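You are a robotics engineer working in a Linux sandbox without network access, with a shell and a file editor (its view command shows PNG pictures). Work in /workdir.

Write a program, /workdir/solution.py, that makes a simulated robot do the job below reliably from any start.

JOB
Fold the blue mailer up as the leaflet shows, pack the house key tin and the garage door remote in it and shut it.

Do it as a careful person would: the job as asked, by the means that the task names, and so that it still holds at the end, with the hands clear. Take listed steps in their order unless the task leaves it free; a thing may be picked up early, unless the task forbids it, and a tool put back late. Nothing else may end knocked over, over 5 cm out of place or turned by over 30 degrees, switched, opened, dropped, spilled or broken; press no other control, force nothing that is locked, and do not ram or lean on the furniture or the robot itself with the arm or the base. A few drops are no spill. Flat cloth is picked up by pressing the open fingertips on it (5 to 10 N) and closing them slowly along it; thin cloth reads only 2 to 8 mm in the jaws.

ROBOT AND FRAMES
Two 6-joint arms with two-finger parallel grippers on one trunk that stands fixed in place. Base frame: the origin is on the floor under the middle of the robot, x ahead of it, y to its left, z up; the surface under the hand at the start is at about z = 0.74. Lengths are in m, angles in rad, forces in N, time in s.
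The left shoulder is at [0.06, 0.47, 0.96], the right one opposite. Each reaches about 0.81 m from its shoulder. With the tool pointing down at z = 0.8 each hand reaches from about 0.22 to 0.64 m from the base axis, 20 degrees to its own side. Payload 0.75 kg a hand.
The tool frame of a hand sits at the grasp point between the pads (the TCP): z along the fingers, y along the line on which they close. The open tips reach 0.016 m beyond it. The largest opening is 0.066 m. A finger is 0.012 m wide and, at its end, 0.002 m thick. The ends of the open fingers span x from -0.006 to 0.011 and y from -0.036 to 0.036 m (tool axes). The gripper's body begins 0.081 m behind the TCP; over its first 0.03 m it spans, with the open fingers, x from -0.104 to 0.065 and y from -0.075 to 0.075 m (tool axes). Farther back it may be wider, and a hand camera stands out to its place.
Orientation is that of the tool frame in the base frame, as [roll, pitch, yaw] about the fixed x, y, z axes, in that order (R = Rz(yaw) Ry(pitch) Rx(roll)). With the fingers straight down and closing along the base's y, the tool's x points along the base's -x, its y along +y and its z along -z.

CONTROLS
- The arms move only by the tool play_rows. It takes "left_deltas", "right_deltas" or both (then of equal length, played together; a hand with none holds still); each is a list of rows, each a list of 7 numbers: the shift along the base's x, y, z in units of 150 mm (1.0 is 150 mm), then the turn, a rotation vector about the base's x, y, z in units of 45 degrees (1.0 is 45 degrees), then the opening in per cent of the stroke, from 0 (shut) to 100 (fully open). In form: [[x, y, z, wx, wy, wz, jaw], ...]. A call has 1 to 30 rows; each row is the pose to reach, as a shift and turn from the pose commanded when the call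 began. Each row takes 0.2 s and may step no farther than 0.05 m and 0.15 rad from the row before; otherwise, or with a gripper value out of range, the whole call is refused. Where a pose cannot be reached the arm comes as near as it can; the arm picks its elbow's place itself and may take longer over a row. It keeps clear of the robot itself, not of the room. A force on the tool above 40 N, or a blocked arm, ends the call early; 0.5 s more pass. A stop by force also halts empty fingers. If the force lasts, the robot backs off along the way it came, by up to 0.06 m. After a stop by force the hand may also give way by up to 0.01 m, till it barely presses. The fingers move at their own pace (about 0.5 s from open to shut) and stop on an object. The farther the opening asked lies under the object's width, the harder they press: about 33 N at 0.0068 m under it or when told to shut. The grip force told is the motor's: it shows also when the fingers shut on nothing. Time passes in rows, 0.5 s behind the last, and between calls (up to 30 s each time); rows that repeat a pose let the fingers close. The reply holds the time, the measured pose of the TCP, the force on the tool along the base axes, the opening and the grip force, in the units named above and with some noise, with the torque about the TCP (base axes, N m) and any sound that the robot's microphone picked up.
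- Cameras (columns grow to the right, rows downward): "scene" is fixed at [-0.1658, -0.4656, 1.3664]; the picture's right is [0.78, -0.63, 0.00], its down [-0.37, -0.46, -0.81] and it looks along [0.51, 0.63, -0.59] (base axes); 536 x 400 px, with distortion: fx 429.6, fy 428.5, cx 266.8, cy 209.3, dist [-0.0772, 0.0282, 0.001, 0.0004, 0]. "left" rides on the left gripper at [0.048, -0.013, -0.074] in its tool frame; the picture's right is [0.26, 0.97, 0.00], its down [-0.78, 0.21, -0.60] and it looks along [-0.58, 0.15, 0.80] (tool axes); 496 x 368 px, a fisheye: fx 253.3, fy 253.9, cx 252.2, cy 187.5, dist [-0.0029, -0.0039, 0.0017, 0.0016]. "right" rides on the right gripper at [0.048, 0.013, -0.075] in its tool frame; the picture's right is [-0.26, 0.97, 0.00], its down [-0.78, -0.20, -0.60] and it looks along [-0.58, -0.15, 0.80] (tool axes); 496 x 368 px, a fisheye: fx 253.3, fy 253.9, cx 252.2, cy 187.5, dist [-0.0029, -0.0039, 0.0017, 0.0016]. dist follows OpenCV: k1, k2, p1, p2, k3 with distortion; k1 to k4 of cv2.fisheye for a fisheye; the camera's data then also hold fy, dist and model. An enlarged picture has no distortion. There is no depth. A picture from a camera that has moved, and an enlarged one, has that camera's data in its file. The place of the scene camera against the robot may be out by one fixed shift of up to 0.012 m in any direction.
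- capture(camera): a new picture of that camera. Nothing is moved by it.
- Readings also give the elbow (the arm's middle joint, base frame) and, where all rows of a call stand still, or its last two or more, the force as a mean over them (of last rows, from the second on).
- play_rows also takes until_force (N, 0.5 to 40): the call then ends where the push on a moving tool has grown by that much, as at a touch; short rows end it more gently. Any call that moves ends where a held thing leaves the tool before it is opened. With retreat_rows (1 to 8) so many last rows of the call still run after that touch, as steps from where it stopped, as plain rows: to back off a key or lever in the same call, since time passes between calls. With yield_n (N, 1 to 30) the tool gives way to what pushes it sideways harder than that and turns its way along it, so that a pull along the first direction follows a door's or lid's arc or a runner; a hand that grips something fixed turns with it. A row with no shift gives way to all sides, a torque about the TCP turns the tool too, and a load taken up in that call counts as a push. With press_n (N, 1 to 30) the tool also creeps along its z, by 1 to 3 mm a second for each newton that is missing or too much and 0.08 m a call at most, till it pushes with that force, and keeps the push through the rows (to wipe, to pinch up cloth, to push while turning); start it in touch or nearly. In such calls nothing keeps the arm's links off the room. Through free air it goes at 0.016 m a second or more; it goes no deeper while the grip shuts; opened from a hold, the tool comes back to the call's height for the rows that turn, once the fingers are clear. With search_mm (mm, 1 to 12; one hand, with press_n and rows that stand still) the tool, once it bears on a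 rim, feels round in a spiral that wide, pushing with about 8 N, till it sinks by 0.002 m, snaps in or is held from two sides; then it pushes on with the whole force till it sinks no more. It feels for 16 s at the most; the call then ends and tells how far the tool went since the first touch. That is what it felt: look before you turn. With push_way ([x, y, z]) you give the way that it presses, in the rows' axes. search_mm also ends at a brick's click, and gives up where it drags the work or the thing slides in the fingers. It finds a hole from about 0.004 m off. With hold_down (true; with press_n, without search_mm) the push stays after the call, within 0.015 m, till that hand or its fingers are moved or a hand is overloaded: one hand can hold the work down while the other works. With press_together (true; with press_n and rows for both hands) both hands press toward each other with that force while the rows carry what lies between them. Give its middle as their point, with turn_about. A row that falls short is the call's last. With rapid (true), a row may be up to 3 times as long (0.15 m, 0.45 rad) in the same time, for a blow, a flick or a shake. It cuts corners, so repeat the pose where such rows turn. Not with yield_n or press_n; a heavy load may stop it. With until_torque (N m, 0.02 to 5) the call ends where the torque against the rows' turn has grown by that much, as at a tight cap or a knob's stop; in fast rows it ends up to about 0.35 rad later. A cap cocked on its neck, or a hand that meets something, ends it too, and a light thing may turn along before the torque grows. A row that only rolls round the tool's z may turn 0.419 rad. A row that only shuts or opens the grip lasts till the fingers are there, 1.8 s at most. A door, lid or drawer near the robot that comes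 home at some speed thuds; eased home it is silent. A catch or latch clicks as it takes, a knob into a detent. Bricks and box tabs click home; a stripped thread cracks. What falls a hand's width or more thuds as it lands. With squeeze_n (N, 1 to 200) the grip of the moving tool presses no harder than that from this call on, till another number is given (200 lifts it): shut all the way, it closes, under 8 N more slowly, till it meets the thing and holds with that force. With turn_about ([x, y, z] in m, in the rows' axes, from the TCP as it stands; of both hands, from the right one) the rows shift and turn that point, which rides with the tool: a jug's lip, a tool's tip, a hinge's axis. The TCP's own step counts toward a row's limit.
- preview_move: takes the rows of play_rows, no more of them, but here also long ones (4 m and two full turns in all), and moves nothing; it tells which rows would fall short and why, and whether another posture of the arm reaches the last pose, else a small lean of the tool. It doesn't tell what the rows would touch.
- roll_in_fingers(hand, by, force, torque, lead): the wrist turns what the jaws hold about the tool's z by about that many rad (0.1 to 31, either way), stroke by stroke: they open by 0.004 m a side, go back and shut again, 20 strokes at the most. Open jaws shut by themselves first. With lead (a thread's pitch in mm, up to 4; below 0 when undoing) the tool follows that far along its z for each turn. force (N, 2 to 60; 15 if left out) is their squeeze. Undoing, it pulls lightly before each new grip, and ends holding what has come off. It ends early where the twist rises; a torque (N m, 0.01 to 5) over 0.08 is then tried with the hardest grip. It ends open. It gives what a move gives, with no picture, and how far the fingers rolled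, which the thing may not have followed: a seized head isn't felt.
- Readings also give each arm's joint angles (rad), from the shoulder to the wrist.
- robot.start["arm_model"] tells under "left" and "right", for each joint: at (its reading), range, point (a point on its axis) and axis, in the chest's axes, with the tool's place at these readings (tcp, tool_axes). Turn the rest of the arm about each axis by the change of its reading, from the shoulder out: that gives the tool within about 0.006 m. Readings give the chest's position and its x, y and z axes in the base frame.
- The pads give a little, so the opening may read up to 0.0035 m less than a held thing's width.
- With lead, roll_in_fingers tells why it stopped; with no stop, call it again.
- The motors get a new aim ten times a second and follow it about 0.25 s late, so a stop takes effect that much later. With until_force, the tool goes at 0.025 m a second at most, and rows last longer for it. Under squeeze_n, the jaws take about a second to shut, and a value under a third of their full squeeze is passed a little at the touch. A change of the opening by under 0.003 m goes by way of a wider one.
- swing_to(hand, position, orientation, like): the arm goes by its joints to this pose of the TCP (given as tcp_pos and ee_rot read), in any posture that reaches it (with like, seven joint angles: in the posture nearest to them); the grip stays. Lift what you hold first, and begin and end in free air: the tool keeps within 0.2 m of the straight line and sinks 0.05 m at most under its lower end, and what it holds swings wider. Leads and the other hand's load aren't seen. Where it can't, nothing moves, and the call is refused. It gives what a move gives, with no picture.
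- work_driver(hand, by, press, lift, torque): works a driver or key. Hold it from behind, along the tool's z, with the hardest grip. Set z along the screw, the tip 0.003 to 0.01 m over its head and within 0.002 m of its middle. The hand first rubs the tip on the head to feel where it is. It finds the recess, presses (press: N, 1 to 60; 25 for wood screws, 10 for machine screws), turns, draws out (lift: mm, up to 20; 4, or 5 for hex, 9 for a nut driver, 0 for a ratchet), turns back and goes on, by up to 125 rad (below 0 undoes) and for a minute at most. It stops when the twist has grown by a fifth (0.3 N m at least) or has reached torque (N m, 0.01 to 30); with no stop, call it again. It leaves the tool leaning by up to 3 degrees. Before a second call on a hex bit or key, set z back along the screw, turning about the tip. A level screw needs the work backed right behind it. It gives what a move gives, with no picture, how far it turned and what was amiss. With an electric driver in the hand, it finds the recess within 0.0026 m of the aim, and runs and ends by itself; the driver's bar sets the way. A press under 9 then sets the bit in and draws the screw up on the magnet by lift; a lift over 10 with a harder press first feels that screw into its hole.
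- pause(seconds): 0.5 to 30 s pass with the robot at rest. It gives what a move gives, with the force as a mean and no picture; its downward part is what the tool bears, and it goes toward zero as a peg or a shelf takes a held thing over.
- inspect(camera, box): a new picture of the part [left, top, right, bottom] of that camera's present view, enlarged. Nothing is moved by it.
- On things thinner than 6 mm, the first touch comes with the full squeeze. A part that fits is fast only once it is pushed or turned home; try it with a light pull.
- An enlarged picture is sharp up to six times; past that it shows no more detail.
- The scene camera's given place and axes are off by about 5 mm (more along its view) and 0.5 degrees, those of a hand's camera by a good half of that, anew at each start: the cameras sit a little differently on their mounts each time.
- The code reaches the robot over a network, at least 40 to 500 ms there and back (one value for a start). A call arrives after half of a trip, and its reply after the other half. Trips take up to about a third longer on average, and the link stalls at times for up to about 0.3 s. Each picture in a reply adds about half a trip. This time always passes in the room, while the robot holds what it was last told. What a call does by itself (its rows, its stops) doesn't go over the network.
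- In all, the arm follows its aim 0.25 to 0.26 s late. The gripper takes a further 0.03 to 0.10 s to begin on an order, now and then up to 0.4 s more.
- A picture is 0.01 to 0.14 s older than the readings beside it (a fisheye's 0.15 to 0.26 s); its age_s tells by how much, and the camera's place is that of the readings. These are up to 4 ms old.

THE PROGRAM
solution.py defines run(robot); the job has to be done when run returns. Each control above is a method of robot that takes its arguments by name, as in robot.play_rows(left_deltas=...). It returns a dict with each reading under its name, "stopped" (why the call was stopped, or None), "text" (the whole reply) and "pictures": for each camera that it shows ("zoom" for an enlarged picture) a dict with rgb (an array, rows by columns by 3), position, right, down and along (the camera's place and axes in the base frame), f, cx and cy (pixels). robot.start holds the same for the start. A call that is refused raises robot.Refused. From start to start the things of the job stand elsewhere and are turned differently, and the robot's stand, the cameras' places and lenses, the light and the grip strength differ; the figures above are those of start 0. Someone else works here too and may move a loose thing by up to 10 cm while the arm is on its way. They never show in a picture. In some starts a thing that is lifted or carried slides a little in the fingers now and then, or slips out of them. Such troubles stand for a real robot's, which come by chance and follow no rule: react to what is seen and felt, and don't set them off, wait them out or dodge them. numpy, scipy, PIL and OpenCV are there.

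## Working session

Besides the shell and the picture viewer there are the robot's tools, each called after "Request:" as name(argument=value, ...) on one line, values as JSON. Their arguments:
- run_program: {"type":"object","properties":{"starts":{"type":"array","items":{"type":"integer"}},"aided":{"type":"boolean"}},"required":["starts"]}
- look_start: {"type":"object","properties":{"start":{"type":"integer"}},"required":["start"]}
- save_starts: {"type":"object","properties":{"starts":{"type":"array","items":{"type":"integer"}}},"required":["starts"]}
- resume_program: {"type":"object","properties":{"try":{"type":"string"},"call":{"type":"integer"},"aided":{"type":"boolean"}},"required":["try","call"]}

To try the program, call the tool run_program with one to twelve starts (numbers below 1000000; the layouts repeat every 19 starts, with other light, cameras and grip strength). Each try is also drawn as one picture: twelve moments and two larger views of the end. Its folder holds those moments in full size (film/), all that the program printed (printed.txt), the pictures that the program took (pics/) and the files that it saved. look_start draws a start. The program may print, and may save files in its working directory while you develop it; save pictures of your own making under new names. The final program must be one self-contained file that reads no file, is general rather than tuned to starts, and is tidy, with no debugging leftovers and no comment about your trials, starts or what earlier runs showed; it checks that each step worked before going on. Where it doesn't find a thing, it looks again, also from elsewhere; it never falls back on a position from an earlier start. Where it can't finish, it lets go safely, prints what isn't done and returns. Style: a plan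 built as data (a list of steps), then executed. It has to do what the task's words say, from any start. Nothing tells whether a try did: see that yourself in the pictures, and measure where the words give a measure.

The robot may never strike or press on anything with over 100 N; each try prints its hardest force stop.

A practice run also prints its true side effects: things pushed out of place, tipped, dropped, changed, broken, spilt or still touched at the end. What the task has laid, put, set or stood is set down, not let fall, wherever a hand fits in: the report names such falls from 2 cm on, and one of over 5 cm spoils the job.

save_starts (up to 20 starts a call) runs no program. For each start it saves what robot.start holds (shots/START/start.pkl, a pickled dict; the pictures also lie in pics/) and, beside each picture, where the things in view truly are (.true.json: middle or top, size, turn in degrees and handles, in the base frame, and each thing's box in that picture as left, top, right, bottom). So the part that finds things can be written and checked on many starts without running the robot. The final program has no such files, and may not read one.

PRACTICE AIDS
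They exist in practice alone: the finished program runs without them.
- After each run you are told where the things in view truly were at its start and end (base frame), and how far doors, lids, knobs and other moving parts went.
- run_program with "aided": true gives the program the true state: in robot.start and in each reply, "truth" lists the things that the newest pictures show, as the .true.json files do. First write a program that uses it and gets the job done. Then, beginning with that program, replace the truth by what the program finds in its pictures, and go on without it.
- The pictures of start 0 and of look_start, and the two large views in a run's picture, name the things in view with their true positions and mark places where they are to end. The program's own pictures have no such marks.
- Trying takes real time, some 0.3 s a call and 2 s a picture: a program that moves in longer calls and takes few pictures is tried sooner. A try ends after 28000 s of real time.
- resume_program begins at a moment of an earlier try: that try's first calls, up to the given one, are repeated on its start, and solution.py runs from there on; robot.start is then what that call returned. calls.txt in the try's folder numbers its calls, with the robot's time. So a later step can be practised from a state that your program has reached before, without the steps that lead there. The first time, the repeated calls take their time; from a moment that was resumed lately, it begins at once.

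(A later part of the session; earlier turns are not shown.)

```bash
cd /workdir; cat src/d_job.py
```

```text
# ---------------------------------------------------------------- the job

# Views for calibrating: x, distance to the hand's own side, z, camera side, lean azimuth, lean.
SURVEY = [(450, 90, 130, 15, 15, 60), (460, 80, 100, 60, -45, 30), (400, 180, 120, 75, -150, 40),
          (370, 20, 140, -165, -120, 60), (330, 50, 150, -60, -90, 60), (400, 130, 120, -135, -135, 50),
          (310, 20, 140, 180, 30, 30)]
# Where the mailer lies for each part of the work, so that both arms reach it well.
FLAT_PLACE, BACK_PLACE = Frame(392, -5, 0), Frame(348, -10, 38)
SIDE_PLACE = {"left": Frame(375, 10, -10), "right": Frame(375, 25, 5)}
LID_PLACE = Frame(375, 10, -9)
FETCHER = {TIN: "left", REMOTE: "right"}
TRIES = 3


def require(condition, complaint):
    if not condition:
        raise Trouble(complaint)


class Eyes(Hands):
    """Keeps track of the mailer (`state`: its place and the angle of each crease) and finds the things."""

    def __init__(self, robot):
        super().__init__(robot)
        self.state = dict.fromkeys(list(PANELS)[1:], 0.0)
        self.holder = None

    def believe(self, state):
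        self.state.update(state)
        self.frame = Frame(self.state["x"], self.state["y"], self.state["yaw"])

    def picture(self, hand):
        return View(self.arms[hand], self.robot.capture(camera=hand)["pictures"][hand])

    def aside(self, *hands):
        self.swing({hand: [(vec(350, 280 * SIDE[hand], 200), tool(180, (-45 * SIDE[hand], 10)), WIDE)]
                    for hand in hands}, WORLD)

    def outlook(self, hand, target):
        az = -65 * SIDE[hand]
        p = self.frame.world(target) - heading(az) * 120 + UP * 140
        return np.clip(p, (270, -300, 0), (470, 400, 260)), tool(az + 180, (az, 20)), WIDE

    def look(self, movers=(), target=(0, 0, 30), folds=None, cameras=HANDS, tilted=False, instead=None):
        """Measures the mailer. The `movers` first go to see it well.

        folds: {crease: (angle expected, spread)}; instead: the same for the case that the last step has failed."""
        def fit(case):
            expected = {**self.state, **{name: angle for name, (angle, _) in case.items()}, "z": 0, "roll": 0, "pitch": 0}
            spreads = {"x": 20, "y": 20, "yaw": 8, **{name: 3 for name in PANELS if abs(expected.get(name, 0)) > 4},
                       **{name: spread for name, (_, spread) in case.items()},
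                       **({"z": 8, "roll": 5, "pitch": 5} if tilted else {})}
            state = fit_mailer(views, expected, spreads)
            return misfit(views, state), state

        for _ in range(3):
            if movers:
                self.swing({hand: [self.outlook(hand, target)] for hand in movers}, WORLD)
            self.pause(0.5)
            views, before = [self.picture(hand) for hand in cameras], self.frame
            wrong, state = fit(folds or {})
            if instead and (other := fit(instead))[0] < 0.65 * wrong - 0.003:
                wrong, state = other
            self.believe(state)
            if wrong < 0.2 and (not movers or self.frame.near(before, 50, 25)):
                return
        raise Trouble("the mailer does not look as it should")

    def look_round(self, **what):
        """A look with every hand that is free."""
        self.look([hand for hand in HANDS if hand != self.holder], **what)

    def survey(self):
        views = [View(arm, self.robot.start["pictures"][hand]) for hand, arm in self.arms.items()]
        for _ in range(3):
            self.aside(*HANDS)
            for hand, s in SIDE.items():
                for x, y, z, face, az, lean in SURVEY:
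                    self.swing({hand: [(vec(x, 40 + s * y, z), tool(s * face, (s * az, lean)), WIDE)]}, WORLD, wait=4)
                    views.append(self.picture(hand))
                self.aside(hand)
            place, errors = calibrate(list(self.arms.values()), views)
            if sum(len(e) > 30 and np.median(abs(e)) < 0.8 for e in errors) >= len(views) - 2:
                return self.believe(place)
            views = []
        raise Trouble("the views of the blank do not agree")

    def see_thing(self, hand, name, middle, reach):
        """The middle and long axis (azimuth) of the thing's top, if this hand's camera sees it there."""
        score, p, R = find_thing(self.picture(hand), name, middle, reach)
        if score > 0.78:
            return p, np.degrees(np.arctan2(R[1, 0], R[0, 0]))

    def search(self, name):
        hand = FETCHER[name]
        s = SIDE[hand]
        for x, y in ((360, 330), (300, 230), (440, 230), (440, 430), (280, 430), (360, 90)):
            p = vec(x, s * y if s > 0 else -0.8 * y, 230)
            self.swing({hand: [(p, tool(s * 165, (-s * 15, 0)), WIDE)]}, WORLD, wait=4)
            if found := self.see_thing(hand, name, vec(p[0] + 50, p[1], THICK), 190):
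                return found
        raise Trouble("the %s is not to be seen" % name)


class Walls(Eyes):
    """Turns the blank into a tray."""

    def rise(self, hands, height):
        self.go({hand: [(self.planned(hand) + UP * height,)] for hand in hands}, step=15, free=True)

    def touch_down(self, spots, force, **options):
        self.go({hand: [(p + UP * 22,)] for hand, p in spots.items()}, free=True)
        self.go({hand: [(p + UP * 2,)] for hand, p in spots.items()}, step=10)
        self.press(spots, force, **options)

    def drag(self, goal):
        """Slides the flat blank with shut fingers pressed on its side walls."""
        for _ in range(4):
            self.look_round(target=(20, 0, 0))
            if self.frame.near(goal, 22, 6) and abs(self.frame.origin[0] - goal.origin[0]) < 11:
                return
            spots = {}
            for hand, s in SIDE.items():
                reach = lambda p: np.linalg.norm((self.frame.world(p) - self.arms[hand].points[0])[:2])
                spot = min((vec(u, s * v, CARD) for u in (-30, 0, 30) for v in (90, 115, 150, 185)),
                           key=lambda p: max(reach(p), 540) + max(310 - self.frame.world(p)[0], 0)
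                           + np.hypot(p[0], s * p[1] - 115) / 10)
                if reach(spot) < 600:
                    spots[hand] = spot
            require(spots, "the blank is out of reach")
            if len(spots) == 1:
                self.aside(OTHER[min(spots)])
            self.swing({hand: [(p + UP * 90, tool(180), 0)] for hand, p in spots.items()})
            self.touch_down(spots, 8)
            ways = {hand: [self.frame.carried(self.pose(hand), goal, k) for k in (0.25, 0.5, 0.75, 1)] for hand in spots}
            for part in (slice(None), slice(3, None)):
                self.go({hand: way[part] for hand, way in ways.items()}, step=8, turn=3, wait=2, free=True,
                        press_n=8, push_way=DOWN)
            self.rise(spots, 60)
            self.believe(dict(x=goal.origin[0], y=goal.origin[1], yaw=goal.yaw))
        raise Trouble("the blank does not slide to its place")

    def arch(self):
        """Squeezes the front ears toward each other till one buckles down and props up the front edge."""
        way = {hand: heading(-123 * s) for hand, s in SIDE.items()}
        axes = {hand: tool(147 * s, (-130 * s, 14)) for hand, s in SIDE.items()}
        pad = lambda hand, v, z: between(vec(-84, SIDE[hand] * (v + 3.2), z), axes[hand], way[hand], WIDE)
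        self.swing({hand: [(pad(hand, 132, 60), axes[hand], WIDE)] for hand in HANDS})
        self.go({hand: [(pad(hand, 132, z),) for z in (10, 5, 1)] for hand in HANDS}, step=15)
        self.press(HANDS, 6)
        low = {hand: (self.at(hand) - pad(hand, 122, 0))[2] for hand in HANDS}
        for squeeze in (10, 14, 18, 21, 24, 27):
            self.go({hand: [(pad(hand, 122 - squeeze, low[hand]),)] for hand in HANDS}, step=2, wait=1,
                    press_n=6, push_way=DOWN)
            if sum((pad(hand, 122, 0) - self.at(hand))[1] * s for hand, s in SIDE.items()) > 38:
                break
        self.go({hand: [(self.planned(hand) + vec(0, s * (squeeze + 12), z),) for z in (2, 50)]
                 for hand, s in SIDE.items()}, step=8, free=True)

    def front_gaps(self):
        """How high the front edge stands off the table on each side."""
        self.look_round(target=(-50, 0, 0), tilted=True, folds={
            name: (self.state[name], 25) for name in ("left front ear", "right front ear")})
        return {hand: self.state["z"] + (tilt_of(self.state) @ on_panel("front", -104, 45 * s, self.state))[2]
                for hand, s in SIDE.items()}

    def fold_front(self):
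        if self.state["front"] > 60:
            return
        if not any(self.state[hand + " front ear"] < -20 for hand in HANDS):
            self.drag(FLAT_PLACE)
            self.arch()
        gaps = self.front_gaps()
        hand = max(gaps, key=gaps.get)
        require(gaps[hand] > 10 and self.state[hand + " front ear"] < -20, "the front edge has not come up")
        s, other, forward = SIDE[hand], OTHER[hand], heading(0)
        axes = lambda lean, aside=0: tool(90 * s, (0, lean), (90 * s, aside))
        under = lambda u, z, lean: (between(vec(u, 45 * s, z), axes(lean), forward, WIDE), axes(lean), WIDE)

        def stroke(angle):
            R = axes(np.interp(angle, (15, 50, 138), (32, 18, 12)), np.interp(angle, (40, 138), (0, -15)))
            jaw = np.interp(angle, (15, 50, 100), (66, 40, 28))
            tip = hooked("front", 58, angle, 45 * s, R, 11) + forward * np.interp(angle, (30, 50, 90), (6, 6, 0))
            return between(tip, R, forward, jaw), R, jaw

        holding, spot = tool(90 * s, (115 * s, 36)), vec(22, -5 * s, 8)
        self.swing({other: [(vec(50, -90 * s, 100), holding, 0)]})
        self.swing({hand: [under(-108, 70, 22)]})
        self.move(hand, under(-112, 20, 23), step=10, free=True)
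        self.move(hand, under(-111, 4, 24), under(-101, 3, 28), under(-90, 3, 33), step=6)
        self.swing({other: [(spot + UP * 50, holding, 0)]})
        self.touch_down({other: spot}, 13, hold_down=True)
        self.believe(dict(zip("xy", self.frame.world((np.clip(self.at(other)[0] - spot[0], 0, 7), 0, 0)))))
        self.move(hand, under(-93, 3, 33), step=3)
        self.take_up_play(hand, UP * 10, 6)
        self.move(hand, *map(stroke, (20, 30, 45, 60, 75, 90, 105, 120, 138)), step=8)
        self.move(hand, (None,), wait=22, press_n=14, free=True)
        self.move(hand, *[stroke(angle)[:1] for angle in (120, 100, 80, 65)], step=12, free=True)
        self.take_up_play(other, UP * 10, 4)
        self.move(other, (self.planned(other) + UP * 22,), step=8)
        self.move(other, (vec(70, -70 * s, 110),), free=True)
        self.rise([hand], 60)
        ears = lambda angle: {side + " front ear": (angle, 12) for side in HANDS}
        self.look_round(target=(-30, 0, 20), folds={"front": (79, 4), **ears(-20)}, instead={"front": (5, 15), **ears(0)})
        require(self.state["front"] > 60, "the front wall has not stayed up")

    def pinch(self, hand, what):
        self.jaws(hand, 0, wait=3)
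        require(0.8 < self.arms[hand].gap < 4.5, "the %s is not between the fingers" % what)

    def let_go(self):
        if hand := self.holder:
            self.holder = None
            self.jaws(hand, 30)
            self.move(hand, backed(self.pose(hand), 60), free=True)

    def hold(self, hand, goal, along=48, lean=24):
        """Takes the mailer by its front wall, holds that upright and brings it to `goal`."""
        s = SIDE[hand]
        grip = edge_grip(-80, along * s, -lean * s, s)
        if self.holder != hand or self.arms[hand].gap < 0.8:
            self.let_go()
            self.look_round(folds={"front": (self.state["front"], 4)})
            self.swing({hand: [(*backed(folded("front", grip, self.state), 45), 30)]})
            self.look(cameras=[OTHER[hand], hand])
            self.move(hand, folded("front", grip, self.state), step=8)
            self.holder = hand
            self.pinch(hand, "front wall")
        elif self.frame.near(goal, 20, 8):
            return
        for _ in range(3):
            self.aside(OTHER[hand])
            upright = swung(self.pose(hand), vec(-46.5, 0, CARD / 2), (0, 1, 0), 90 - self.front_tilt(hand))
            p, R = upright[0] * (1, 1, 0) + UP * min(upright[0][2], 36), upright[1]
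            self.move(hand, *[self.frame.carried((p + UP * 2, R), goal, k) for k in (0, 0.5, 1)], step=10, turn=4)
            self.believe(dict(x=goal.origin[0], y=goal.origin[1], yaw=goal.yaw, front=90))
            self.move(hand, (p, R), free=True)
            self.move(hand, (p - UP, R))
            self.look_round()
            require(self.arms[hand].gap > 0.8 and abs(self.at(hand)[0] + 46.5) < 9, "the front wall has slipped away")
            if self.frame.near(goal, 15, 6):
                return
        raise Trouble("the mailer does not follow the hand")

    def front_tilt(self, hand):
        """The angle of the front wall, from the fingers that pinch it."""
        normal = self.pose(hand)[1][:, 1] * SIDE[hand]
        return np.degrees(np.arctan2(normal[0], normal[2]))

    def fold_back(self):
        """The left hand pinches a corner of the lid and pushes it in, so that the back wall folds far over and sets."""
        if self.state["back"] > 78:
            return
        self.hold("right", BACK_PLACE, 45, 15)
        level = swung(self.pose("right"), vec(-46.5, 0, CARD / 2), (0, 1, 0), 5)
        front = lambda roll: rolled(level, roll, 121)
        corner = lambda back, slope, roll=0: rolled(
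            folded("lid", edge_grip(176, 50, -135, -1), {"back": back, "lid": slope - back}), roll, 121)
        first = self.state["back"], self.state["back"] + self.state["lid"]
        tilt = 22 if corner(*first)[0][2] < 55 else 0
        self.move("right", *map(front, (0, tilt / 2, tilt)), step=8, turn=3)
        p, R = corner(*first, tilt)
        self.swing({"left": [(p - R[:, 2] * 60 + UP * 40, R, 50)]})
        self.move("left", backed((p, R), 50), free=True)
        self.move("left", (p,), step=8)
        self.pinch("left", "lid")
        self.together([{"right": front(roll * tilt), "left": corner(back, slope, roll * tilt)} for back, slope, roll in (
            (15, 25, 0.8), (30, 42, 0.4), (45, 50, 0.1), (60, 52, 0), (75, 52, 0), (90, 52, 0), (105, 52, 0),
            (120, 50, 0), (135, 49, 0), (150, 48, 0)) if back > first[0] + 8], step=8, turn=4)
        p, R = corner(150, 48)
        for _ in range(2):
            p = p + (corner(150, 48)[0] - self.at("left") + (self.at("right") - level[0]) * (1, 0, 0)) * (1, 0, 1)
            self.move("left", (p, R), step=8)
        self.pause(28)
        self.move("left", corner(135, 42), corner(120, 35), corner(103, 27), step=8, turn=4)
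        self.jaws("left", 30)
        self.move("left", backed(corner(103, 27), 50), free=True)
        self.look_round(target=(50, 0, 40), folds={"back": (88, 15), "lid": (-58, 15), "left back ear": (-30, 4),
                                                   "right back ear": (-30, 4)})
< truncated lines 282-343 >
...       (91, 210, 24, 43, 22, 1), (91, 235, 12, 34, 18, 1)]

    def fold_side(self, hand):
        """Stands the outer wall up, rolls the inner wall over the ears and strokes its tab down into the slot."""
        s, axes = SIDE[hand], lambda lean: tool(180, (-90 * SIDE[hand], lean))
        self.hold(OTHER[hand], SIDE_PLACE[hand])
        self.clicked = False
        if self.state[hand + " outer"] < 78:
            rows = self.lift_side(hand) if self.state[hand + " outer"] < 35 else self.straddle_side(hand)
            self.move(hand, *[self.side_stroke(hand, *row) for row in rows + [(90, 250, 5, 27, 13, 1)]], step=6, turn=4)
            self.seat(hand)
        else:
            self.swing({hand: [(vec(8, 68 * s, 110), axes(55), 0)]})
        self.move(hand, (vec(8, 68 * s, 82), axes(55), 0), free=True)
        self.move(hand, (vec(8, 66 * s, 66),), step=8)
        self.press([hand], 12, rows=9)
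        self.move(hand, (vec(17, 100 * s, 110),), free=True)
        self.look_round(target=(0, 40 * s, 30), folds=self.side_angles(hand, 90, 90, 90, 90, 3),
                        instead=None if self.clicked else self.side_angles(hand, 51, 38, 70, 88, 10))
        require(self.clicked, "the %s tab has not clicked home" % hand)

    def side_angles(self, hand, outer, top, inner, ears, spread):
        angles = {"outer": outer, "inner": inner, "front ear": ears, "back ear": ears}
        return {hand + " top": (top, 3), **{hand + " " + part: (angle, spread) for part, angle in angles.items()}}

    def seat(self, hand):
        """Clamps the doubled side and rocks it, so that the inner finger works the tab down into its slot."""
        s, axes = SIDE[hand], lambda lean: tool(180, (-90 * SIDE[hand], lean))
        z = self.planned(hand)[2]
        for _ in range(3):
            self.move(hand, (vec(17, 78 * s, z), axes(5), 0), wait=3)
            self.move(hand, (vec(17, 80 * s, z - 2), axes(-12)), turn=2, wait=1)
            if self.clicked:
                break
            self.move(hand, (None, None, 14), wait=2)
            self.move(hand, (vec(17, 78 * s, z), axes(5)), turn=3)
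        self.move(hand, (None, None, 28), wait=2)
        self.move(hand, (vec(17, 79 * s, 80), axes(6)), free=True)


class Job(Walls):
    """Packs the tray and shuts it."""

    def pick(self, name):
        """Lifts the thing by the middle of its long sides."""
        hand, width = FETCHER[name], SIZES[name][1]
        middle, az = self.search(name)
        for _ in range(4):
            home = self.arms[hand].points[0] - middle
            face = min(az, az + 180, key=lambda a: abs(wrap(a - np.degrees(np.arctan2(home[1], home[0])))))
            self.swing({hand: [(middle + UP * 60, tool(face), WIDE)]}, WORLD, wait=4)
            before, (middle, az) = middle, self.see_thing(hand, name, middle, 120) or self.search(name)
            if np.linalg.norm(middle - before) < 15:
                break
        face += wrap(2 * (az - face)) / 2
        spot, R = self.frame.local(middle * (1, 1, 0)), self.frame.R.T @ tool(face)
        self.move(hand, (spot + UP * 30, R), free=True)
        self.move(hand, (spot + UP * 5,), step=10)
        self.jaws(hand, 0, wait=4)
        require(-5 < self.arms[hand].gap - width < 3, "the %s is not between the fingers" % name)
        self.move(hand, (spot + UP * 140,), free=True)

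    def in_hand(self, name):
        """The middle of the held thing's underside, in the tool's axes from the fingertips."""
        hand = FETCHER[name]
        self.pause(0.5)
        require(self.arms[hand].gap > SIZES[name][1] - 5, "the %s has slipped out" % name)
        view, (tip, R) = self.picture(hand), self.arms[hand].tip()
        score, p, axes = max((fit_thing(view, name, tip + R @ vec(x, 0, -9), R @ spin((1, 0, 0), 180) @ rz(yaw),
                                        (6, 2, 4), (2, 8, 2)) for yaw in (0, 180) for x in (-16, -8, 0, 8, 16)),
                             key=lambda match: match[0])
        return (p - axes[:, 2] * THICK - tip) @ R * (1, 0, 1) if score > 0.7 else vec(0, 0, 5)

    def clear_away(self, name, spot):
        """Moves a thing to `spot` if the blank lies near it or will come near it."""
        middle, _ = self.search(name)
        places = [self.frame, FLAT_PLACE, BACK_PLACE, *SIDE_PLACE.values()]
        rims = [place.world(self.frame.carried((p, np.eye(3)), FLAT_PLACE, k)[0] if k else p)
                for place in places for k in ((0, 0.3, 0.6) if place is self.frame else (0,)) for p in RIM[::6]]
        if np.linalg.norm((np.array(rims) - middle)[:, :2], axis=1).min() > 65:
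            return
        hand = FETCHER[name]
        self.pick(name)
        self.swing({hand: [(vec(*spot, 100), tool(180 - 10 * SIDE[hand]), 0)]}, WORLD)
        p = self.frame.local(vec(*spot, self.in_hand(name)[2]))
        self.move(hand, (p + UP * 25,), free=True)
        self.move(hand, (p,), step=8)
        self.jaws(hand, WIDE)
        self.rise([hand], 100)

    def settle(self):
        """Has the mailer stand free at the place for packing and shutting."""
        self.let_go()
        self.look_round()
        if not self.frame.near(LID_PLACE, 22, 8):
            self.hold("right", LID_PLACE)
            self.let_go()
            self.look_round()

    def pack(self, name, v):
        """Sets the thing down against the back wall, at v; the hand leans so that its outer finger clears the side."""
        hand, (length, width) = FETCHER[name], SIZES[name]
        self.settle()
        self.pick(name)
        self.look([OTHER[hand]], cameras=[OTHER[hand]])
        self.aside(OTHER[hand])
        R = tool(0, (90 * np.sign(v), 15))
        self.swing({hand: [(vec(0, v * 0.6, 120), R, 0)]})
        offset = R @ self.in_hand(name)
        at = lambda u, v, z: (vec(u, v, z) - offset,)
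        low, back = CARD + 1 + width / 2 * np.sin(np.radians(15)), 45 - length / 2
        self.move(hand, at(0, v * 0.6, 66), free=True)
        self.move(hand, at(0, v * 0.6, 66), free=True)
        self.move(hand, at(0, v * 0.7, 40), at(0, v, low + 5), at(back + 1, v, low), step=8)
        self.jaws(hand, width + 7, wait=3)
        self.move(hand, at(back, v * 0.9, 36), at(back, v * 0.5, 110), step=12, free=True)
        self.look_round()
        found = self.see_thing(hand, name, self.frame.world((0, v, CARD + THICK)), 40) \
            or self.see_thing(OTHER[hand], name, self.frame.world((0, v, CARD + THICK)), 40)
        require(found, "the %s does not lie in the mailer" % name)

    def lid_angles(self, spread):
        return {name: (self.state[name], spread) for name in ("back", "lid")}

    def raise_lid(self):
        """The left hand takes the lid by its left wing and stands it up."""
        self.settle()
        self.look_round(target=(80, 0, 60), folds=self.lid_angles(8))
        first = self.state["left wing"]
        wing = lambda back, slope, angle: folded("left wing", edge_grip(157, 100, -90, -1),
                                                 {"back": back, "lid": slope - back, "left wing": angle})
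        back, slope = self.state["back"], self.state["back"] + self.state["lid"]
        p, R = wing(back, slope, first)[0], wing(back, slope, 28)[1]
        self.swing({"left": [(*backed((p, R), 60), 50)]})
        self.move("left", backed((p, R), 40), free=True)
        self.move("left", (p,), step=10)
        self.move("left", (*wing(back, slope, 20), 0), step=4)
        self.pinch("left", "left wing")
        self.move("left", *[wing(back, angle, 20) for angle in np.linspace(slope, 82, 6)[1:]], step=8, turn=4)
        self.look(["right"], target=(46, -30, 90), cameras=["right"],
                  folds={"back": (back, 3), "lid": (82 - back, 8), "left wing": (20, 4)})

    def wing_sweep(self, hand, skew, angle, gap=None):
        """One finger is behind the lid, the other sweeps the wing round."""
        s, height = SIDE[hand], 32 * np.sin(np.radians(angle))
        gap = gap or height + 10
        p = vec(163, s * (72 + 32 * np.cos(np.radians(angle))), CARD / 2 + height - gap / 2)
        return *folded("lid", (p, edge_grip(0, 0, -(90 + skew) * s, -s)[1]), self.state), gap

    def fold_wing(self, hand, skew):
        """Turns the wing in by its end, then clamps it flat on the lid; that hand then holds the lid."""
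        s, name = SIDE[hand], hand + " wing"
        end = lambda angle: folded(name, edge_grip(162, 102 * s, -153 * s, -s), {**self.state, name: angle})
        first = self.state[name]
        self.swing({hand: [(*backed(end(first), 60), 30)]})
        self.move(hand, backed(end(first), 35), free=True)
        self.move(hand, end(first), step=10)
        self.pinch(hand, name)
        self.move(hand, *map(end, np.linspace(first, 120, 9)[1:]), step=8, turn=6)
        self.move(hand, *map(end, (100, 80, 60)), step=12, turn=8)
        self.jaws(hand, 30)
        self.move(hand, backed(end(60), 45), free=True)
        self.state[name] = 60
        p, R, _ = self.wing_sweep(hand, skew, 45, 42)
        if skew < 20:
            self.swing({hand: [(vec(0, 200 * s, 190), tool(180, (-90 * s, 50)), 42)]})
            self.flip(hand, vec(0, 200 * s, 190), R)
        self.swing({hand: [(p + vec(0, 30 * s, 0) - R[:, 2] * 30, R, 42)]})
        self.move(hand, (p + vec(0, 15 * s, 0),), free=True)
        self.move(hand, *[self.wing_sweep(hand, skew, angle, 42 if angle < 100 else None)
                          for angle in (45, 60, 75, 90, 105, 120, 135, 150)], step=6)
        self.move(hand, (on_panel("lid", 166, 48 * s, self.state, CARD), R, 0), step=4, wait=3)
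        self.state[name] = 172
        require(3.5 < self.arms[hand].gap < 9, "the %s is not clamped on the lid" % name)

    def fold_wings(self):
        self.raise_lid()
        self.fold_wing("right", 40)
        self.jaws("left", 30)
        self.move("left", backed(self.pose("left"), 45), free=True)
        self.state["left wing"] = 10
        self.fold_wing("left", 8)
        way = [self.wing_sweep("right", 40, angle) for angle in (150, 130, 110, 90, 75)]
        self.move("right", *way, (way[-1][0] + vec(0, -25, 25),), step=10, free=True)
        self.look(["right"], target=(46, -30, 90), cameras=["right"], folds={**self.lid_angles(5), "right wing": (100, 15)})
        require(self.state["right wing"] > 85, "the right wing has not stayed in")

    def tuck(self):
        """The left hand brings the lid over; the right folds the flap under and steers it in behind the front wall."""
        back = self.state["back"]
        creases = lambda slope, flap=0: {"back": back, "lid": slope - back, "flap": flap}
        clamp = lambda slope, down=0: folded(
            "lid", (vec(166, 48, CARD + down), spin((1, 0, 0), -down) @ edge_grip(0, 0, -98, -1)[1]), creases(slope))
        on_lid = lambda slope, off=0: (on_panel("lid", 178, -8, creases(slope), -off), tool(180, (90, 12)))

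        def on_flap(slope, flap, radius, off=0):
            p = on_panel("flap", 194.4 + radius, 0, creases(slope, flap), -off - 5)
            return p, tool(180, (0, np.interp(flap, (0, 110), (0, 22))), (90, 12))

        for _ in range(3):
            self.move("left", *map(clamp, np.linspace(back + self.state["lid"], 138, 6)[1:]), step=8, turn=4)
            self.look(cameras=["right"], folds={"lid": (138 - back, 4)})
            p, R = on_flap(138, self.state["flap"], 38, 12)
            self.swing({"right": [(p + UP * 30, R, 0)]})
            self.move("right", (p,), free=True)
            self.move("right", *[on_flap(138, flap, 37) for flap in np.linspace(self.state["flap"], 124, 9)], step=6)
            lead = np.clip(on_flap(138, 124, 37)[0] - self.at("right"), -6, 6)
            self.together([{"left": clamp(slope, down), "right": (p + lead, R)} for slope, flap, radius, down in (
                (138, 124, 37, 0), (144, 122, 36, 2), (150, 119, 34, 4), (158, 114, 30, 5))
                for p, R in [on_flap(slope, flap, radius)]], step=4, turn=2)
            p = on_flap(158, 95, 30)[0]
            self.move("right", (p,), (p + vec(-15, 0, 65),), step=10, free=True)
            self.look(["right"], target=(-20, 0, 60), folds={"lid": (156 - back, 4), "flap": (102, 3)},
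                      instead={"lid": (150 - back, 4), "flap": (58, 8)})
            if self.state["flap"] > 85:
                break
        require(self.state["flap"] > 85, "the flap has not gone in")
        slope = back + self.state["lid"]
        self.swing({"right": [(*on_lid(slope, 40), 0)]})
        self.move("right", on_lid(slope, 20), free=True)
        self.move("right", on_lid(slope, -1), step=8)
        p, R = self.pose("left")
        up = on_lid(slope, 1)[0] - on_lid(slope)[0]
        self.move("left", (p + up * 3, R, 16), wait=2)
        self.move("left", (p + up * 3 - R[:, 2] * 60,), (p + up * 20 - R[:, 2] * 70,), step=8, free=True)
        self.move("right", *map(on_lid, np.linspace(slope, 178, 5)[1:]), step=4)
        self.believe({**creases(180, 90), "left wing": 103})
        self.press(["right"], 8, rows=9, hold_down=True)
        self.pause(20)
        self.rise(["right"], 70)
        self.look(["right"], cameras=["right"], folds={"lid": (180 - back, 10)})
        require(self.state["back"] + self.state["lid"] > 173, "the lid does not stay shut")

    def withdraw(self):
        """Opens both hands and takes them clear."""
        self.let_go()
        for hand, arm in self.arms.items():
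            if self.at(hand)[2] < 150:
                self.jaws(hand, min(WIDE, arm.gap + 20))
                self.move(hand, backed(self.pose(hand), 50), free=True)
                self.rise([hand], 50)


# ---------------------------------------------------------------- the plan

PLAN = [
    ("find the blank", Job.survey),
    ("clear the tin out of the way", Job.clear_away, TIN, (420, 420)),
    ("clear the remote out of the way", Job.clear_away, REMOTE, (380, -305)),
    ("fold the front wall up", Job.fold_front),
    ("fold the back wall up", Job.fold_back),
    ("fold the left back ear in", Job.fold_ear, "left", "back"),
    ("fold the left front ear in", Job.fold_ear, "left", "front"),
    ("fold the right back ear in", Job.fold_ear, "right", "back"),
    ("fold the right front ear in", Job.fold_ear, "right", "front"),
    ("fold the right side", Job.fold_side, "right"),
    ("fold the left side", Job.fold_side, "left"),
    ("pack the tin", Job.pack, TIN, -31),
    ("pack the remote", Job.pack, REMOTE, 28),
    ("fold the wings in", Job.fold_wings),
    ("tuck the flap in and shut the lid", Job.tuck),
]


def run(robot):
    job = Job(robot)
    for index, (title, step, *arguments) in enumerate(PLAN):
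        for _ in range(TRIES):
            try:
                step(job, *arguments)
                break
            except (Trouble, robot.Refused) as trouble:
                print("Could not %s: %s" % (title, trouble))
                job.withdraw()
        else:
            print("Not done:", "; ".join(entry[0] for entry in PLAN[index:]))
            return
```

```bash
cd /workdir; sed -n 278,348p src/d_job.py
```

```text
        self.jaws("left", 30)
        self.move("left", backed(corner(103, 27), 50), free=True)
        self.look_round(target=(50, 0, 40), folds={"back": (88, 15), "lid": (-58, 15), "left back ear": (-30, 4),
                                                   "right back ear": (-30, 4)})
        require(self.state["back"] > 78, "the back wall has not stayed up")

    def fold_ear(self, hand, wall):
        """One finger sweeps the ear in. At the back the other goes behind the wall, and the two clamp the ear flat."""
        s, back, name = SIDE[hand], wall == "back", "%s %s ear" % (hand, wall)
        w, least = (1, 80) if back else (-1, 55)
        if self.state[name] > least:
            return
        self.hold(OTHER[hand], SIDE_PLACE[hand])

        def sweep(angle, off=4, behind=None):
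            az = -90 + np.interp(angle, (0, 100, 150), (-15, 0, 0) if back else (15, 0, -7))
            p = on_panel(name, 59 * w, (105 if back else 113) * s, {**self.state, name: angle}, -off)
            high = back * np.interp(angle, (40, 120), (0, 10))
            R, behind = tool((az + 180) * s, (az * s, 50 + high)), behind or np.interp(angle, (95, 115), (11, 4))
            jaw = back * np.interp(angle, (20, 80), (0, 48 + behind - p[0]))
            return between(vec(p[0], p[1], 14 + high), R, heading(0), jaw), R, jaw

        first = self.state[name]
        p, R, _ = sweep(first, 22)
        self.swing({hand: [(p - R[:, 2] * 60 + UP * 10, R, 0)]})
        self.move(hand, backed((p, R), 25), free=True)
        self.move(hand, (p,), step=10)
        self.state[wall] = min(self.state[wall], 92)
        self.move(hand, *map(sweep, np.linspace(first + 10, 140 if back else 152, 10)), step=8)
        if back:
            self.move(hand, (vec(42, 60 * s, 25), None, 0), step=4, wait=14)
        way = [sweep(angle, 4, -5) for angle in ((140, 120, 100) if back else (130, 110, 90, 70))]
        self.move(hand, *way, (way[-1][0] + vec(0, 40 * s, 25),), step=10, free=True)
        self.look_round(target=(0, 50 * s, 25), folds={name: (least + 20, 4), wall: (self.state[wall], 6)},
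                        instead={name: (30, 30), wall: (self.state[wall], 6)})
        require(self.state[name] > least, "the %s has not stayed in" % name)

    def side_stroke(self, hand, outer, total, lean, jaw, lap, off):
        """One finger lies `lap` from the inner wall's end; `total` is the sum of the side's three creases."""
        s, R = SIDE[hand], tool(180, (-90 * SIDE[hand], lean))
        creases = {hand + " outer": outer, hand + " top": (total - outer) / 2, hand + " inner": (total - outer) / 2}
        return between(on_panel(hand + " inner", 17, s * (204 - lap), creases, -off), R, vec(0, s, 0), jaw), R, jaw

    def lift_side(self, hand):
        """The holder rolls the mailer; the hand reaches under the raised side and carries it up and over."""
        s, other = SIDE[hand], OTHER[hand]
        rim = 84 if self.state[other + " outer"] > 45 else 121
        level, roll = self.pose(other), s * 24 * 288 / (204 + rim)
        axes = lambda lean: tool(180, (-90 * s, lean))
        self.swing({hand: [(vec(-75, 165 * s, 110), axes(60), 0)]})
        self.move(other, rolled(level, roll / 2, rim), rolled(level, roll, rim), step=8, turn=3)
        self.move(hand, (vec(-75, 160 * s, 62), axes(66)), free=True)
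        self.move(hand, (vec(17, 158 * s, 62),), step=12)
        self.together([{other: rolled(level, roll / 2, rim), hand: (vec(17, 154 * s, 68),)},
                       {other: level, hand: self.side_stroke(hand, 46, 50, 66, 0, 26, 3)}], step=6, turn=3)
        return [(60, 65, 58, 0, 25, 2), (75, 80, 48, 0, 24, 2), (88, 97, 36, 12, 23, 2), (90, 125, 28, 30, 23, 1),
                (91, 155, 20, 42, 23, 1), (92, 180, 12, 46, 24, 1), (92, 210, 7, 42, 22, 1), (91, 235, 5, 36, 18, 1)]

    def straddle_side(self, hand):
        """Brings the open fingers down round a side that has sprung back."""
        outer = self.state[hand + " outer"]
        p, R, jaw = self.side_stroke(hand, outer, 154, 45, 58, 23, 14)
        self.swing({hand: [(p + UP * 50, R, jaw)]})
        self.move(hand, (p,), free=True)
        return [(outer, 156, 45, 56, 23, 1), ((outer + 91) / 2, 168, 42, 52, 23, 1), (91, 180, 38, 52, 23, 1),
                (91, 210, 24, 43, 22, 1), (91, 235, 12, 34, 18, 1)]

    def fold_side(self, hand):
        """Stands the outer wall up, rolls the inner wall over the ears and strokes its tab down into the slot."""
        s, axes = SIDE[hand], lambda lean: tool(180, (-90 * SIDE[hand], lean))
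        self.hold(OTHER[hand], SIDE_PLACE[hand])
```

```bash
cd /workdir; cat src/a_geom.py src/b_arm.py
```

```text
import re

import cv2
import numpy as np
from scipy.ndimage import map_coordinates
from scipy.spatial.transform import Rotation

# Lengths are in mm and angles in degrees, except for joint angles (rad).
# World: the robot's base frame with z = 0 on the table.
# Mailer frame: origin under the middle of its base, u toward the lid, v to the left.
TABLE = np.array([0.0, 0.0, 740.0])
HANDS = ("left", "right")
SIDE = {"left": 1, "right": -1}
OTHER = {"left": "right", "right": "left"}
UP = np.array([0.0, 0.0, 1.0])


class Trouble(Exception):
    """A step did not work."""


# ---------------------------------------------------------------- geometry

def vec(*x):
    return np.array(x, float)


def heading(az):
    return vec(np.cos(np.radians(az)), np.sin(np.radians(az)), 0)


def rodrigues(w):
    return cv2.Rodrigues(np.asarray(w, float))[0]


def rotvec(R):
    return Rotation.from_matrix(R).as_rotvec()


def spin(axis, angle):
    return rodrigues(np.asarray(axis, float) * np.radians(angle))


def rz(angle):
    return spin((0, 0, 1), angle)


def wrap(angle):
    return (angle + 180) % 360 - 180


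def tool(face, *leans):
    """Fingers down, hand camera on the side `face`; each (azimuth, angle) leans the tips that way."""
    R = rz(face) @ np.diag([1.0, -1.0, -1.0])
    for az, angle in leans:
        R = spin(heading(az - 90), angle) @ R
    return R


def between(tip, R, way, gap):
    """Where the middle between the fingertips is when the finger that closes along `way` is at `tip`."""
    return np.asarray(tip, float) + R[:, 1] * np.sign(R[:, 1] @ way) * gap / 2


# ---------------------------------------------------------------- the mailer

def mirrored(half):
    return half + [(u, -v) for u, v in half[::-1] if v]


def build_panels():
    """name: (parent, a point on its crease, the azimuth in which it lies from there, outline on the flat blank)"""
    panels = {
        "base": (None, (0, 0), 0, mirrored([(-46.5, 83.2), (46.5, 83.2)])),
        "front": ("base", (-46.5, 0), 180, mirrored(
            [(-93, 0), (-94.5, 5.5), (-98.5, 9.5), (-104.3, 11), (-104.3, 80.8), (-46.5, 80.8)])),
        "back": ("base", (46.5, 0), 0, mirrored([(46.5, 80.8), (104.4, 80.8)])),
        "lid": ("back", (104.4, 0), 0, mirrored([(104.4, 72), (194.4, 72)])),
        "flap": ("lid", (194.4, 0), 0, mirrored(
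            [(194.4, 67.3), (223.7, 67.3), (232, 65.4), (239.6, 61), (244.3, 53.7), (246, 45.5)])),
    }
    ear = [(102.3, 80.8), (101, 97.5), (86.5, 122.2), (53.5, 122.2), (49.7, 118), (49.7, 80.8)]
    sides = {
        "front ear": ("front", 80.8, [(-u, v) for u, v in ear]),
        "back ear": ("back", 80.8, ear),
        "outer": ("base", 83.2, [(-48, 83.2), (-48, 141.5), (48, 141.5), (48, 83.2)]),
        "top": ("%s outer", 141.5, [(-44.2, 141.5), (-44, 148.2), (44, 148.2), (44.2, 141.5)]),
        "inner": ("%s top", 148.2, [(-44, 148.2), (-41, 204), (41, 204), (44, 148.2)]),
        "wing": ("lid", 72, [(107.3, 72), (108.3, 80.7), (111.3, 88), (117, 96.4), (125, 104.7), (134, 113),
                             (144.7, 120.8), (170, 120.8), (187.3, 72)]),
    }
    for side, s in (("left", 1), ("right", -1)):
        for name, (parent, crease, outline) in sides.items():
            panels[side + " " + name] = (parent.replace("%s", side), (0, s * crease), 90 * s,
                                         [(u, s * v) for u, v in outline])
    return panels


PANELS = build_panels()
CARD = 3.0


def panel_poses(folds):
    """For each panel the turn and shift that take it from the flat blank to its folded place."""
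    poses = {"base": (np.eye(3), np.zeros(3))}
    for name, (parent, point, az, _) in PANELS.items():
        if parent:
            R, t = poses[parent]
            E, pivot = spin(heading(az - 90), folds.get(name, 0.0)), vec(*point, CARD / 2)
            poses[name] = (R @ E, t + R @ (pivot - E @ pivot))
    return poses


def tilt_of(state):
    return rodrigues(np.radians([state.get("roll", 0), state.get("pitch", 0), 0]))


def on_panel(name, u, v, folds, z=0.0):
    """Where a point of the flat blank is when it is folded."""
    R, t = panel_poses(folds)[name]
    return R @ vec(u, v, z) + t


def edge_grip(u, v, az, side):
    """A tip pose that pinches the flat blank: fingers along the azimuth, the tool's y up (side 1) or down (-1)."""
    return vec(u, v, CARD / 2), np.c_[np.cross(UP * side, heading(az)), UP * side, heading(az)]


def folded(name, pose, folds):
    """Where a pose that rides on a panel of the flat blank is when it is folded."""
    R, t = panel_poses(folds)[name]
    return R @ pose[0] + t, R @ pose[1]


def swung(pose, pivot, axis, angle):
    E = spin(axis, angle)
    return pivot + E @ (pose[0] - pivot), E @ pose[1]


def rolled(pose, angle, rim):
    """A pose that rides on the mailer when that is rolled about a line along u, `rim` from its middle."""
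    return swung(pose, vec(0, -np.sign(angle) * rim, 0), (1, 0, 0), angle)


def backed(pose, distance):
    return pose[0] - pose[1][:, 2] * distance, pose[1]


def on_arc(name, radius, angle, along):
    """The point of a panel at `radius` from its crease and `along` it, when only that crease is folded."""
    _, point, az, _ = PANELS[name]
    out, a = heading(az), np.radians(angle)
    return vec(*point, CARD / 2) + np.abs(heading(az + 90)) * along + radius * (out * np.cos(a) + vec(0, 0, np.sin(a)))


class Frame:
    """A place and turn on the table."""

    def __init__(self, x=0.0, y=0.0, yaw=0.0):
        self.origin, self.yaw, self.R = vec(x, y, 0), float(yaw), rz(yaw)

    def world(self, p):
        return np.asarray(p, float) @ self.R.T + self.origin

    def local(self, p):
        return (np.asarray(p, float) - self.origin) @ self.R

    def near(self, other, distance, turn):
        return np.linalg.norm(self.origin - other.origin) < distance and abs(wrap(self.yaw - other.yaw)) < turn

    def carried(self, pose, goal, share):
        """A pose in this frame after riding with it `share` of the way to `goal`."""
        on_way = Frame(*(self.origin + (goal.origin - self.origin) * share)[:2],
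                       self.yaw + wrap(goal.yaw - self.yaw) * share)
        return self.local(on_way.world(pose[0])), self.R.T @ on_way.R @ pose[1]


WORLD = Frame()


def hooked(name, radius, angle, along, R, lap):
    """Where a fingertip is that reaches `lap` under the edge of a panel, whichever of the two touches the other."""
    edge = on_arc(name, radius, angle, along)
    inward = (on_arc(name, 0, angle, along) - edge) / radius
    outside = (on_arc(name, radius, angle - 1, along) - edge) / np.radians(radius)
    finger = R[:, 2] / np.hypot(R[:, 2] @ inward, R[:, 2] @ outside)
    return edge + outside * (CARD / 2 + lap * max(0, finger @ outside)) \
        + inward * lap * (finger @ inward if finger @ outside > 0 else 1)

# ---------------------------------------------------------------- the arms

JOINTS = [0, 1, 3, 4, 5, 6]
PLAY = np.radians([0.27, 1.1, 0.5, 0.4, 0.35, 0.3])   # how far friction keeps each joint behind its aim
TIP = 16.0
WIDE = 66.0
DOWN = [0, 0, -1]


def camera_pose(picture):
    axes = np.array([picture[key] for key in ("right", "down", "along")]).T
    return np.array(picture["position"]) * 1000 - TABLE, Rotation.from_matrix(axes).as_matrix()


class Arm:
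    """One arm: q is read, `plan` is where it should be, `aim` is what it was told, `bias` the encoders' error."""

    def __init__(self, name, start):
        model, chest = start["arm_model"][name], np.array(start["chest position"])
        self.name = name
        self.rest = np.array(model["at"])[JOINTS]
        self.limits = np.array(model["range"])[JOINTS]
        self.points = (np.array(model["point"])[JOINTS] + chest) * 1000 - TABLE
        self.axes = np.array([a / np.linalg.norm(a) for a in np.array(model["axis"])[JOINTS]])
        self.tcp = (np.array(model["tcp"]) + chest) * 1000 - TABLE
        self.tool = Rotation.from_matrix(np.array(model["tool_axes"]).T).as_matrix()
        self.bias, self.mount = np.zeros(6), np.zeros(6)
        self.flipped = False
        self.read(start)
        (p, R), (eye, axes) = self.pose, camera_pose(start["pictures"][name])
        self.seat = R.T @ (eye - p), R.T @ axes
        self.plan, self.aim, self.jaw = self.q.copy(), self.q.copy(), min(WIDE, self.gap)

    def read(self, reply):
        get = lambda key: np.array(reply[self.name + "_" + key])
        self.pose = get("tcp_pos") * 1000 - TABLE, Rotation.from_euler("xyz", get("ee_rot")).as_matrix()
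        self.q = self.inverse(*self.pose, get("joint angles")[JOINTS])
        self.gap, self.force, self.grip = get("finger_gap") * 1000, get("ft_force"), get("finger_force")

    def chain(self, q):
        R, t, axes, points = np.eye(3), np.zeros(3), [], []
        for axis, point, turn in zip(self.axes, self.points, q - self.rest):
            axes.append(R @ axis)
            points.append(R @ point + t)
            E = rodrigues(axis * turn)
            t, R = t + R @ (point - E @ point), R @ E
        return R @ self.tcp + t, R @ self.tool, np.array(axes), np.array(points)

    def forward(self, q):
        return self.chain(q)[:2]

    def inverse(self, p, R, seed):
        q = np.array(seed, float)
        for _ in range(60):
            at, turn, axes, points = self.chain(q)
            J = np.r_[np.cross(axes, at - points).T / 1000, axes.T]
            error = np.r_[(p - at) / 1000, rotvec(R @ turn.T)]
            step = np.linalg.solve(J.T @ J + 1e-5 * np.eye(6), J.T @ error)
            q += step / max(1, abs(step).max() / 0.3)
            if abs(step).max() < 1e-5:
                break
        return q

    def tip(self, q=None):
        """The true place of the middle between the fingertips, and the tool's true axes."""
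        p, R = self.forward((self.q if q is None else q) + self.bias)
        return p + R[:, 2] * TIP, R

    def solve(self, p, R, seed=None):
        """Joint readings for a tip pose: near `seed`, or else in the usual posture."""
        if seed is not None:
            q = self.inverse(p - R[:, 2] * TIP, R, seed + self.bias)
        else:
            way = p - R[:, 2] * 200 - self.points[0]
            waist = np.arctan2(way[1], way[0]) * self.axes[0, 2]
            q = self.inverse(p - R[:, 2] * TIP, R, vec(waist, 0.6, 1.3, 0, 0.9, 0))
            if (q[4] < 0) != self.flipped:
                q[3:] = q[3] + np.pi, -q[4], q[5] + np.pi
            q = (q + np.pi) % (2 * np.pi) - np.pi
        q = q - self.bias
        if np.linalg.norm(self.tip(q)[0] - p) > 0.5 or (q < self.limits[:, 0] + 0.02).any() \
                or (q > self.limits[:, 1] - 0.02).any():
            raise Trouble("the %s hand cannot reach %s (joints %s)" % (self.name, p.round(), np.degrees(q).round()))
        return q

    def row(self, origin, aim):
        p, R = self.forward(aim)
        row = [*(p - origin[0]) / 150, *rotvec(R @ origin[1].T) / (np.pi / 4), min(100, self.jaw / WIDE * 100)]
        return [float(x) for x in row]

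    def halt(self):
        self.plan, self.aim = self.q.copy(), self.q.copy()

    def line(self, frame, waypoints, step, turn, start=None):
        """Rows (joints, opening) along straight lines through (tip, axes, opening); None keeps a value."""
        (q, jaw), rows = start or (self.plan, self.jaw), []
        p, R = self.tip(q)
        for waypoint in waypoints:
            to, axes, opening = (*waypoint, None, None)[:3]
            p1 = p if to is None else frame.world(to)
            R1 = R if axes is None else frame.R @ axes
            jaw1 = jaw if opening is None else opening
            w = rotvec(R1 @ R.T)
            n = max(1, int(np.ceil(max(np.linalg.norm(p1 - p) / step, np.degrees(np.linalg.norm(w)) / turn))))
            for k in np.arange(1, n + 1) / n:
                q = self.solve(p + (p1 - p) * k, rodrigues(w * k) @ R, q)
                rows.append((q, jaw + (jaw1 - jaw) * k))
            p, R, jaw = p1, R1, jaw1
        return rows

    def swing(self, start, p, R, jaw):
        """Rows that go by the joints from `start` to a tip pose."""
        goal = self.solve(p, R)
        for n in range(1, 200):
            path = [start + (goal - start) * k / n for k in range(n + 1)]
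            poses = [self.forward(q) for q in path]
            if all(np.linalg.norm(b[0] - a[0]) < 32 and np.linalg.norm(rotvec(b[1] @ a[1].T)) < 0.11
                   for a, b in zip(poses, poses[1:])):
                return [(q, jaw) for q in path[1:]]


class Hands:
    """Moves both arms, leading each joint by its play."""

    def __init__(self, robot):
        self.robot = robot
        self.arms = {hand: Arm(hand, robot.start) for hand in HANDS}
        self.frame = WORLD
        self.clicked = False

    def take(self, reply):
        self.clicked |= "click" in reply["text"]
        for arm in self.arms.values():
            arm.read(reply)
        return reply

    def play(self, paths, wait=0, free=False, lead=6, **options):
        """Plays rows for one or both arms. After a `free` move the arms are taken to be where they were planned."""
        count = max(len(rows) for rows in paths.values()) + wait
        first = 0
        while first < count:
            deltas = {}
            for hand, rows in paths.items():
                arm = self.arms[hand]
                origin = arm.forward(arm.aim)
                deltas[hand + "_deltas"] = []
                for k in range(first, min(count, first + 24)):
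                    q, arm.jaw = rows[min(k, len(rows) - 1)]
                    shift = np.clip((q - arm.plan) * lead, -0.7 * PLAY, 0.7 * PLAY)
                    arm.aim = q + np.clip(arm.aim - arm.plan + shift, -PLAY, PLAY)
                    arm.plan = q
                    deltas[hand + "_deltas"].append(arm.row(origin, arm.aim))
            reply = self.take(self.robot.play_rows(**deltas, **options))
            if not reply["stopped"]:
                first += 24
                continue
            for hand in paths:
                self.arms[hand].halt()
            if "left the tool" not in reply["stopped"]:
                raise Trouble(reply["stopped"])
            first += max(1, int(re.search(r"row (\d+)", reply["stopped"]).group(1)) - 2)
        if free:
            for hand in paths:
                arm = self.arms[hand]
                arm.aim, arm.plan = arm.aim + arm.q - arm.plan, arm.q.copy()

    def go(self, ways, step=20, turn=5, **options):
        """ways: {hand: waypoints in the mailer's frame}"""
        self.play({hand: self.arms[hand].line(self.frame, w, step, turn) for hand, w in ways.items()}, **options)

    def move(self, hand, *waypoints, **options):
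        self.go({hand: waypoints}, **options)

    def together(self, stops, step, turn):
        """Both hands pass each stop, {hand: waypoint}, at the same moment."""
        paths = {hand: [] for hand in stops[0]}
        for stop in stops:
            fine = {hand: self.arms[hand].line(self.frame, [w], step / 3, turn / 3, *paths[hand][-1:])
                    for hand, w in stop.items()}
            count = -(-max(len(rows) for rows in fine.values()) // 3)
            for hand, rows in fine.items():
                paths[hand] += [rows[-(-k * len(rows) // count) - 1] for k in range(1, count + 1)]
        self.play(paths)

    def swing(self, poses, frame=None, **options):
        """poses: {hand: tip poses (tip, axes, opening) in free air, taken in turn}"""
        frame = frame or self.frame
        paths = {}
        for hand, stops in poses.items():
            arm, rows = self.arms[hand], []
            for p, R, jaw in stops:
                rows += arm.swing(rows[-1][0] if rows else arm.plan, frame.world(p), frame.R @ R, jaw)
            paths[hand] = rows
        self.play(paths, free=True, **options)

    def take_up_play(self, hand, way, count):
        """Slowly leads the joints for a move along `way`, without moving yet."""
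        arm = self.arms[hand]
        p, R = arm.tip(arm.plan)
        lead = np.clip(arm.aim - arm.plan + 6 * (arm.solve(p + self.frame.R @ way, R, arm.plan) - arm.plan), -PLAY, PLAY)
        aims = np.linspace(arm.aim, arm.plan + lead, count + 1)[1:]
        origin = arm.forward(arm.aim)
        reply = self.take(self.robot.play_rows(**{hand + "_deltas": [arm.row(origin, aim) for aim in aims]}))
        arm.aim = aims[-1]
        if reply["stopped"]:
            arm.halt()
            raise Trouble(reply["stopped"])

    def press(self, hands, force, rows=7, **options):
        self.go({hand: [(None,)] for hand in hands}, wait=rows, press_n=force, push_way=DOWN, free=True, **options)

    def jaws(self, hand, opening, wait=2):
        self.move(hand, (None, None, opening), wait=wait)

    def flip(self, hand, p, R):
        """Takes the wrist over to its other posture, ending at a tip pose in free air."""
        arm = self.arms[hand]
        arm.flipped = not arm.flipped
        goal = arm.solve(self.frame.world(p), self.frame.R @ R)
        at, axes = arm.forward(goal)
        self.take(self.robot.swing_to(hand=hand, position=((at + TABLE) / 1000).tolist(),
                                      orientation=Rotation.from_matrix(axes).as_euler("xyz").tolist(),
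                                      like=np.insert(goal, 2, 0).tolist()))
        arm.aim, arm.plan = goal, arm.q.copy()

    def at(self, hand):
        return self.frame.local(self.arms[hand].tip()[0])

    def planned(self, hand):
        arm = self.arms[hand]
        return self.frame.local(arm.tip(arm.plan)[0])

    def pose(self, hand):
        return self.at(hand), self.frame.R.T @ self.arms[hand].tip()[1]

    def lag(self, hand):
        """How far something holds the tip off its planned place."""
        return self.at(hand) - self.planned(hand)

    def pause(self, seconds):
        self.take(self.robot.pause(seconds=seconds))
```

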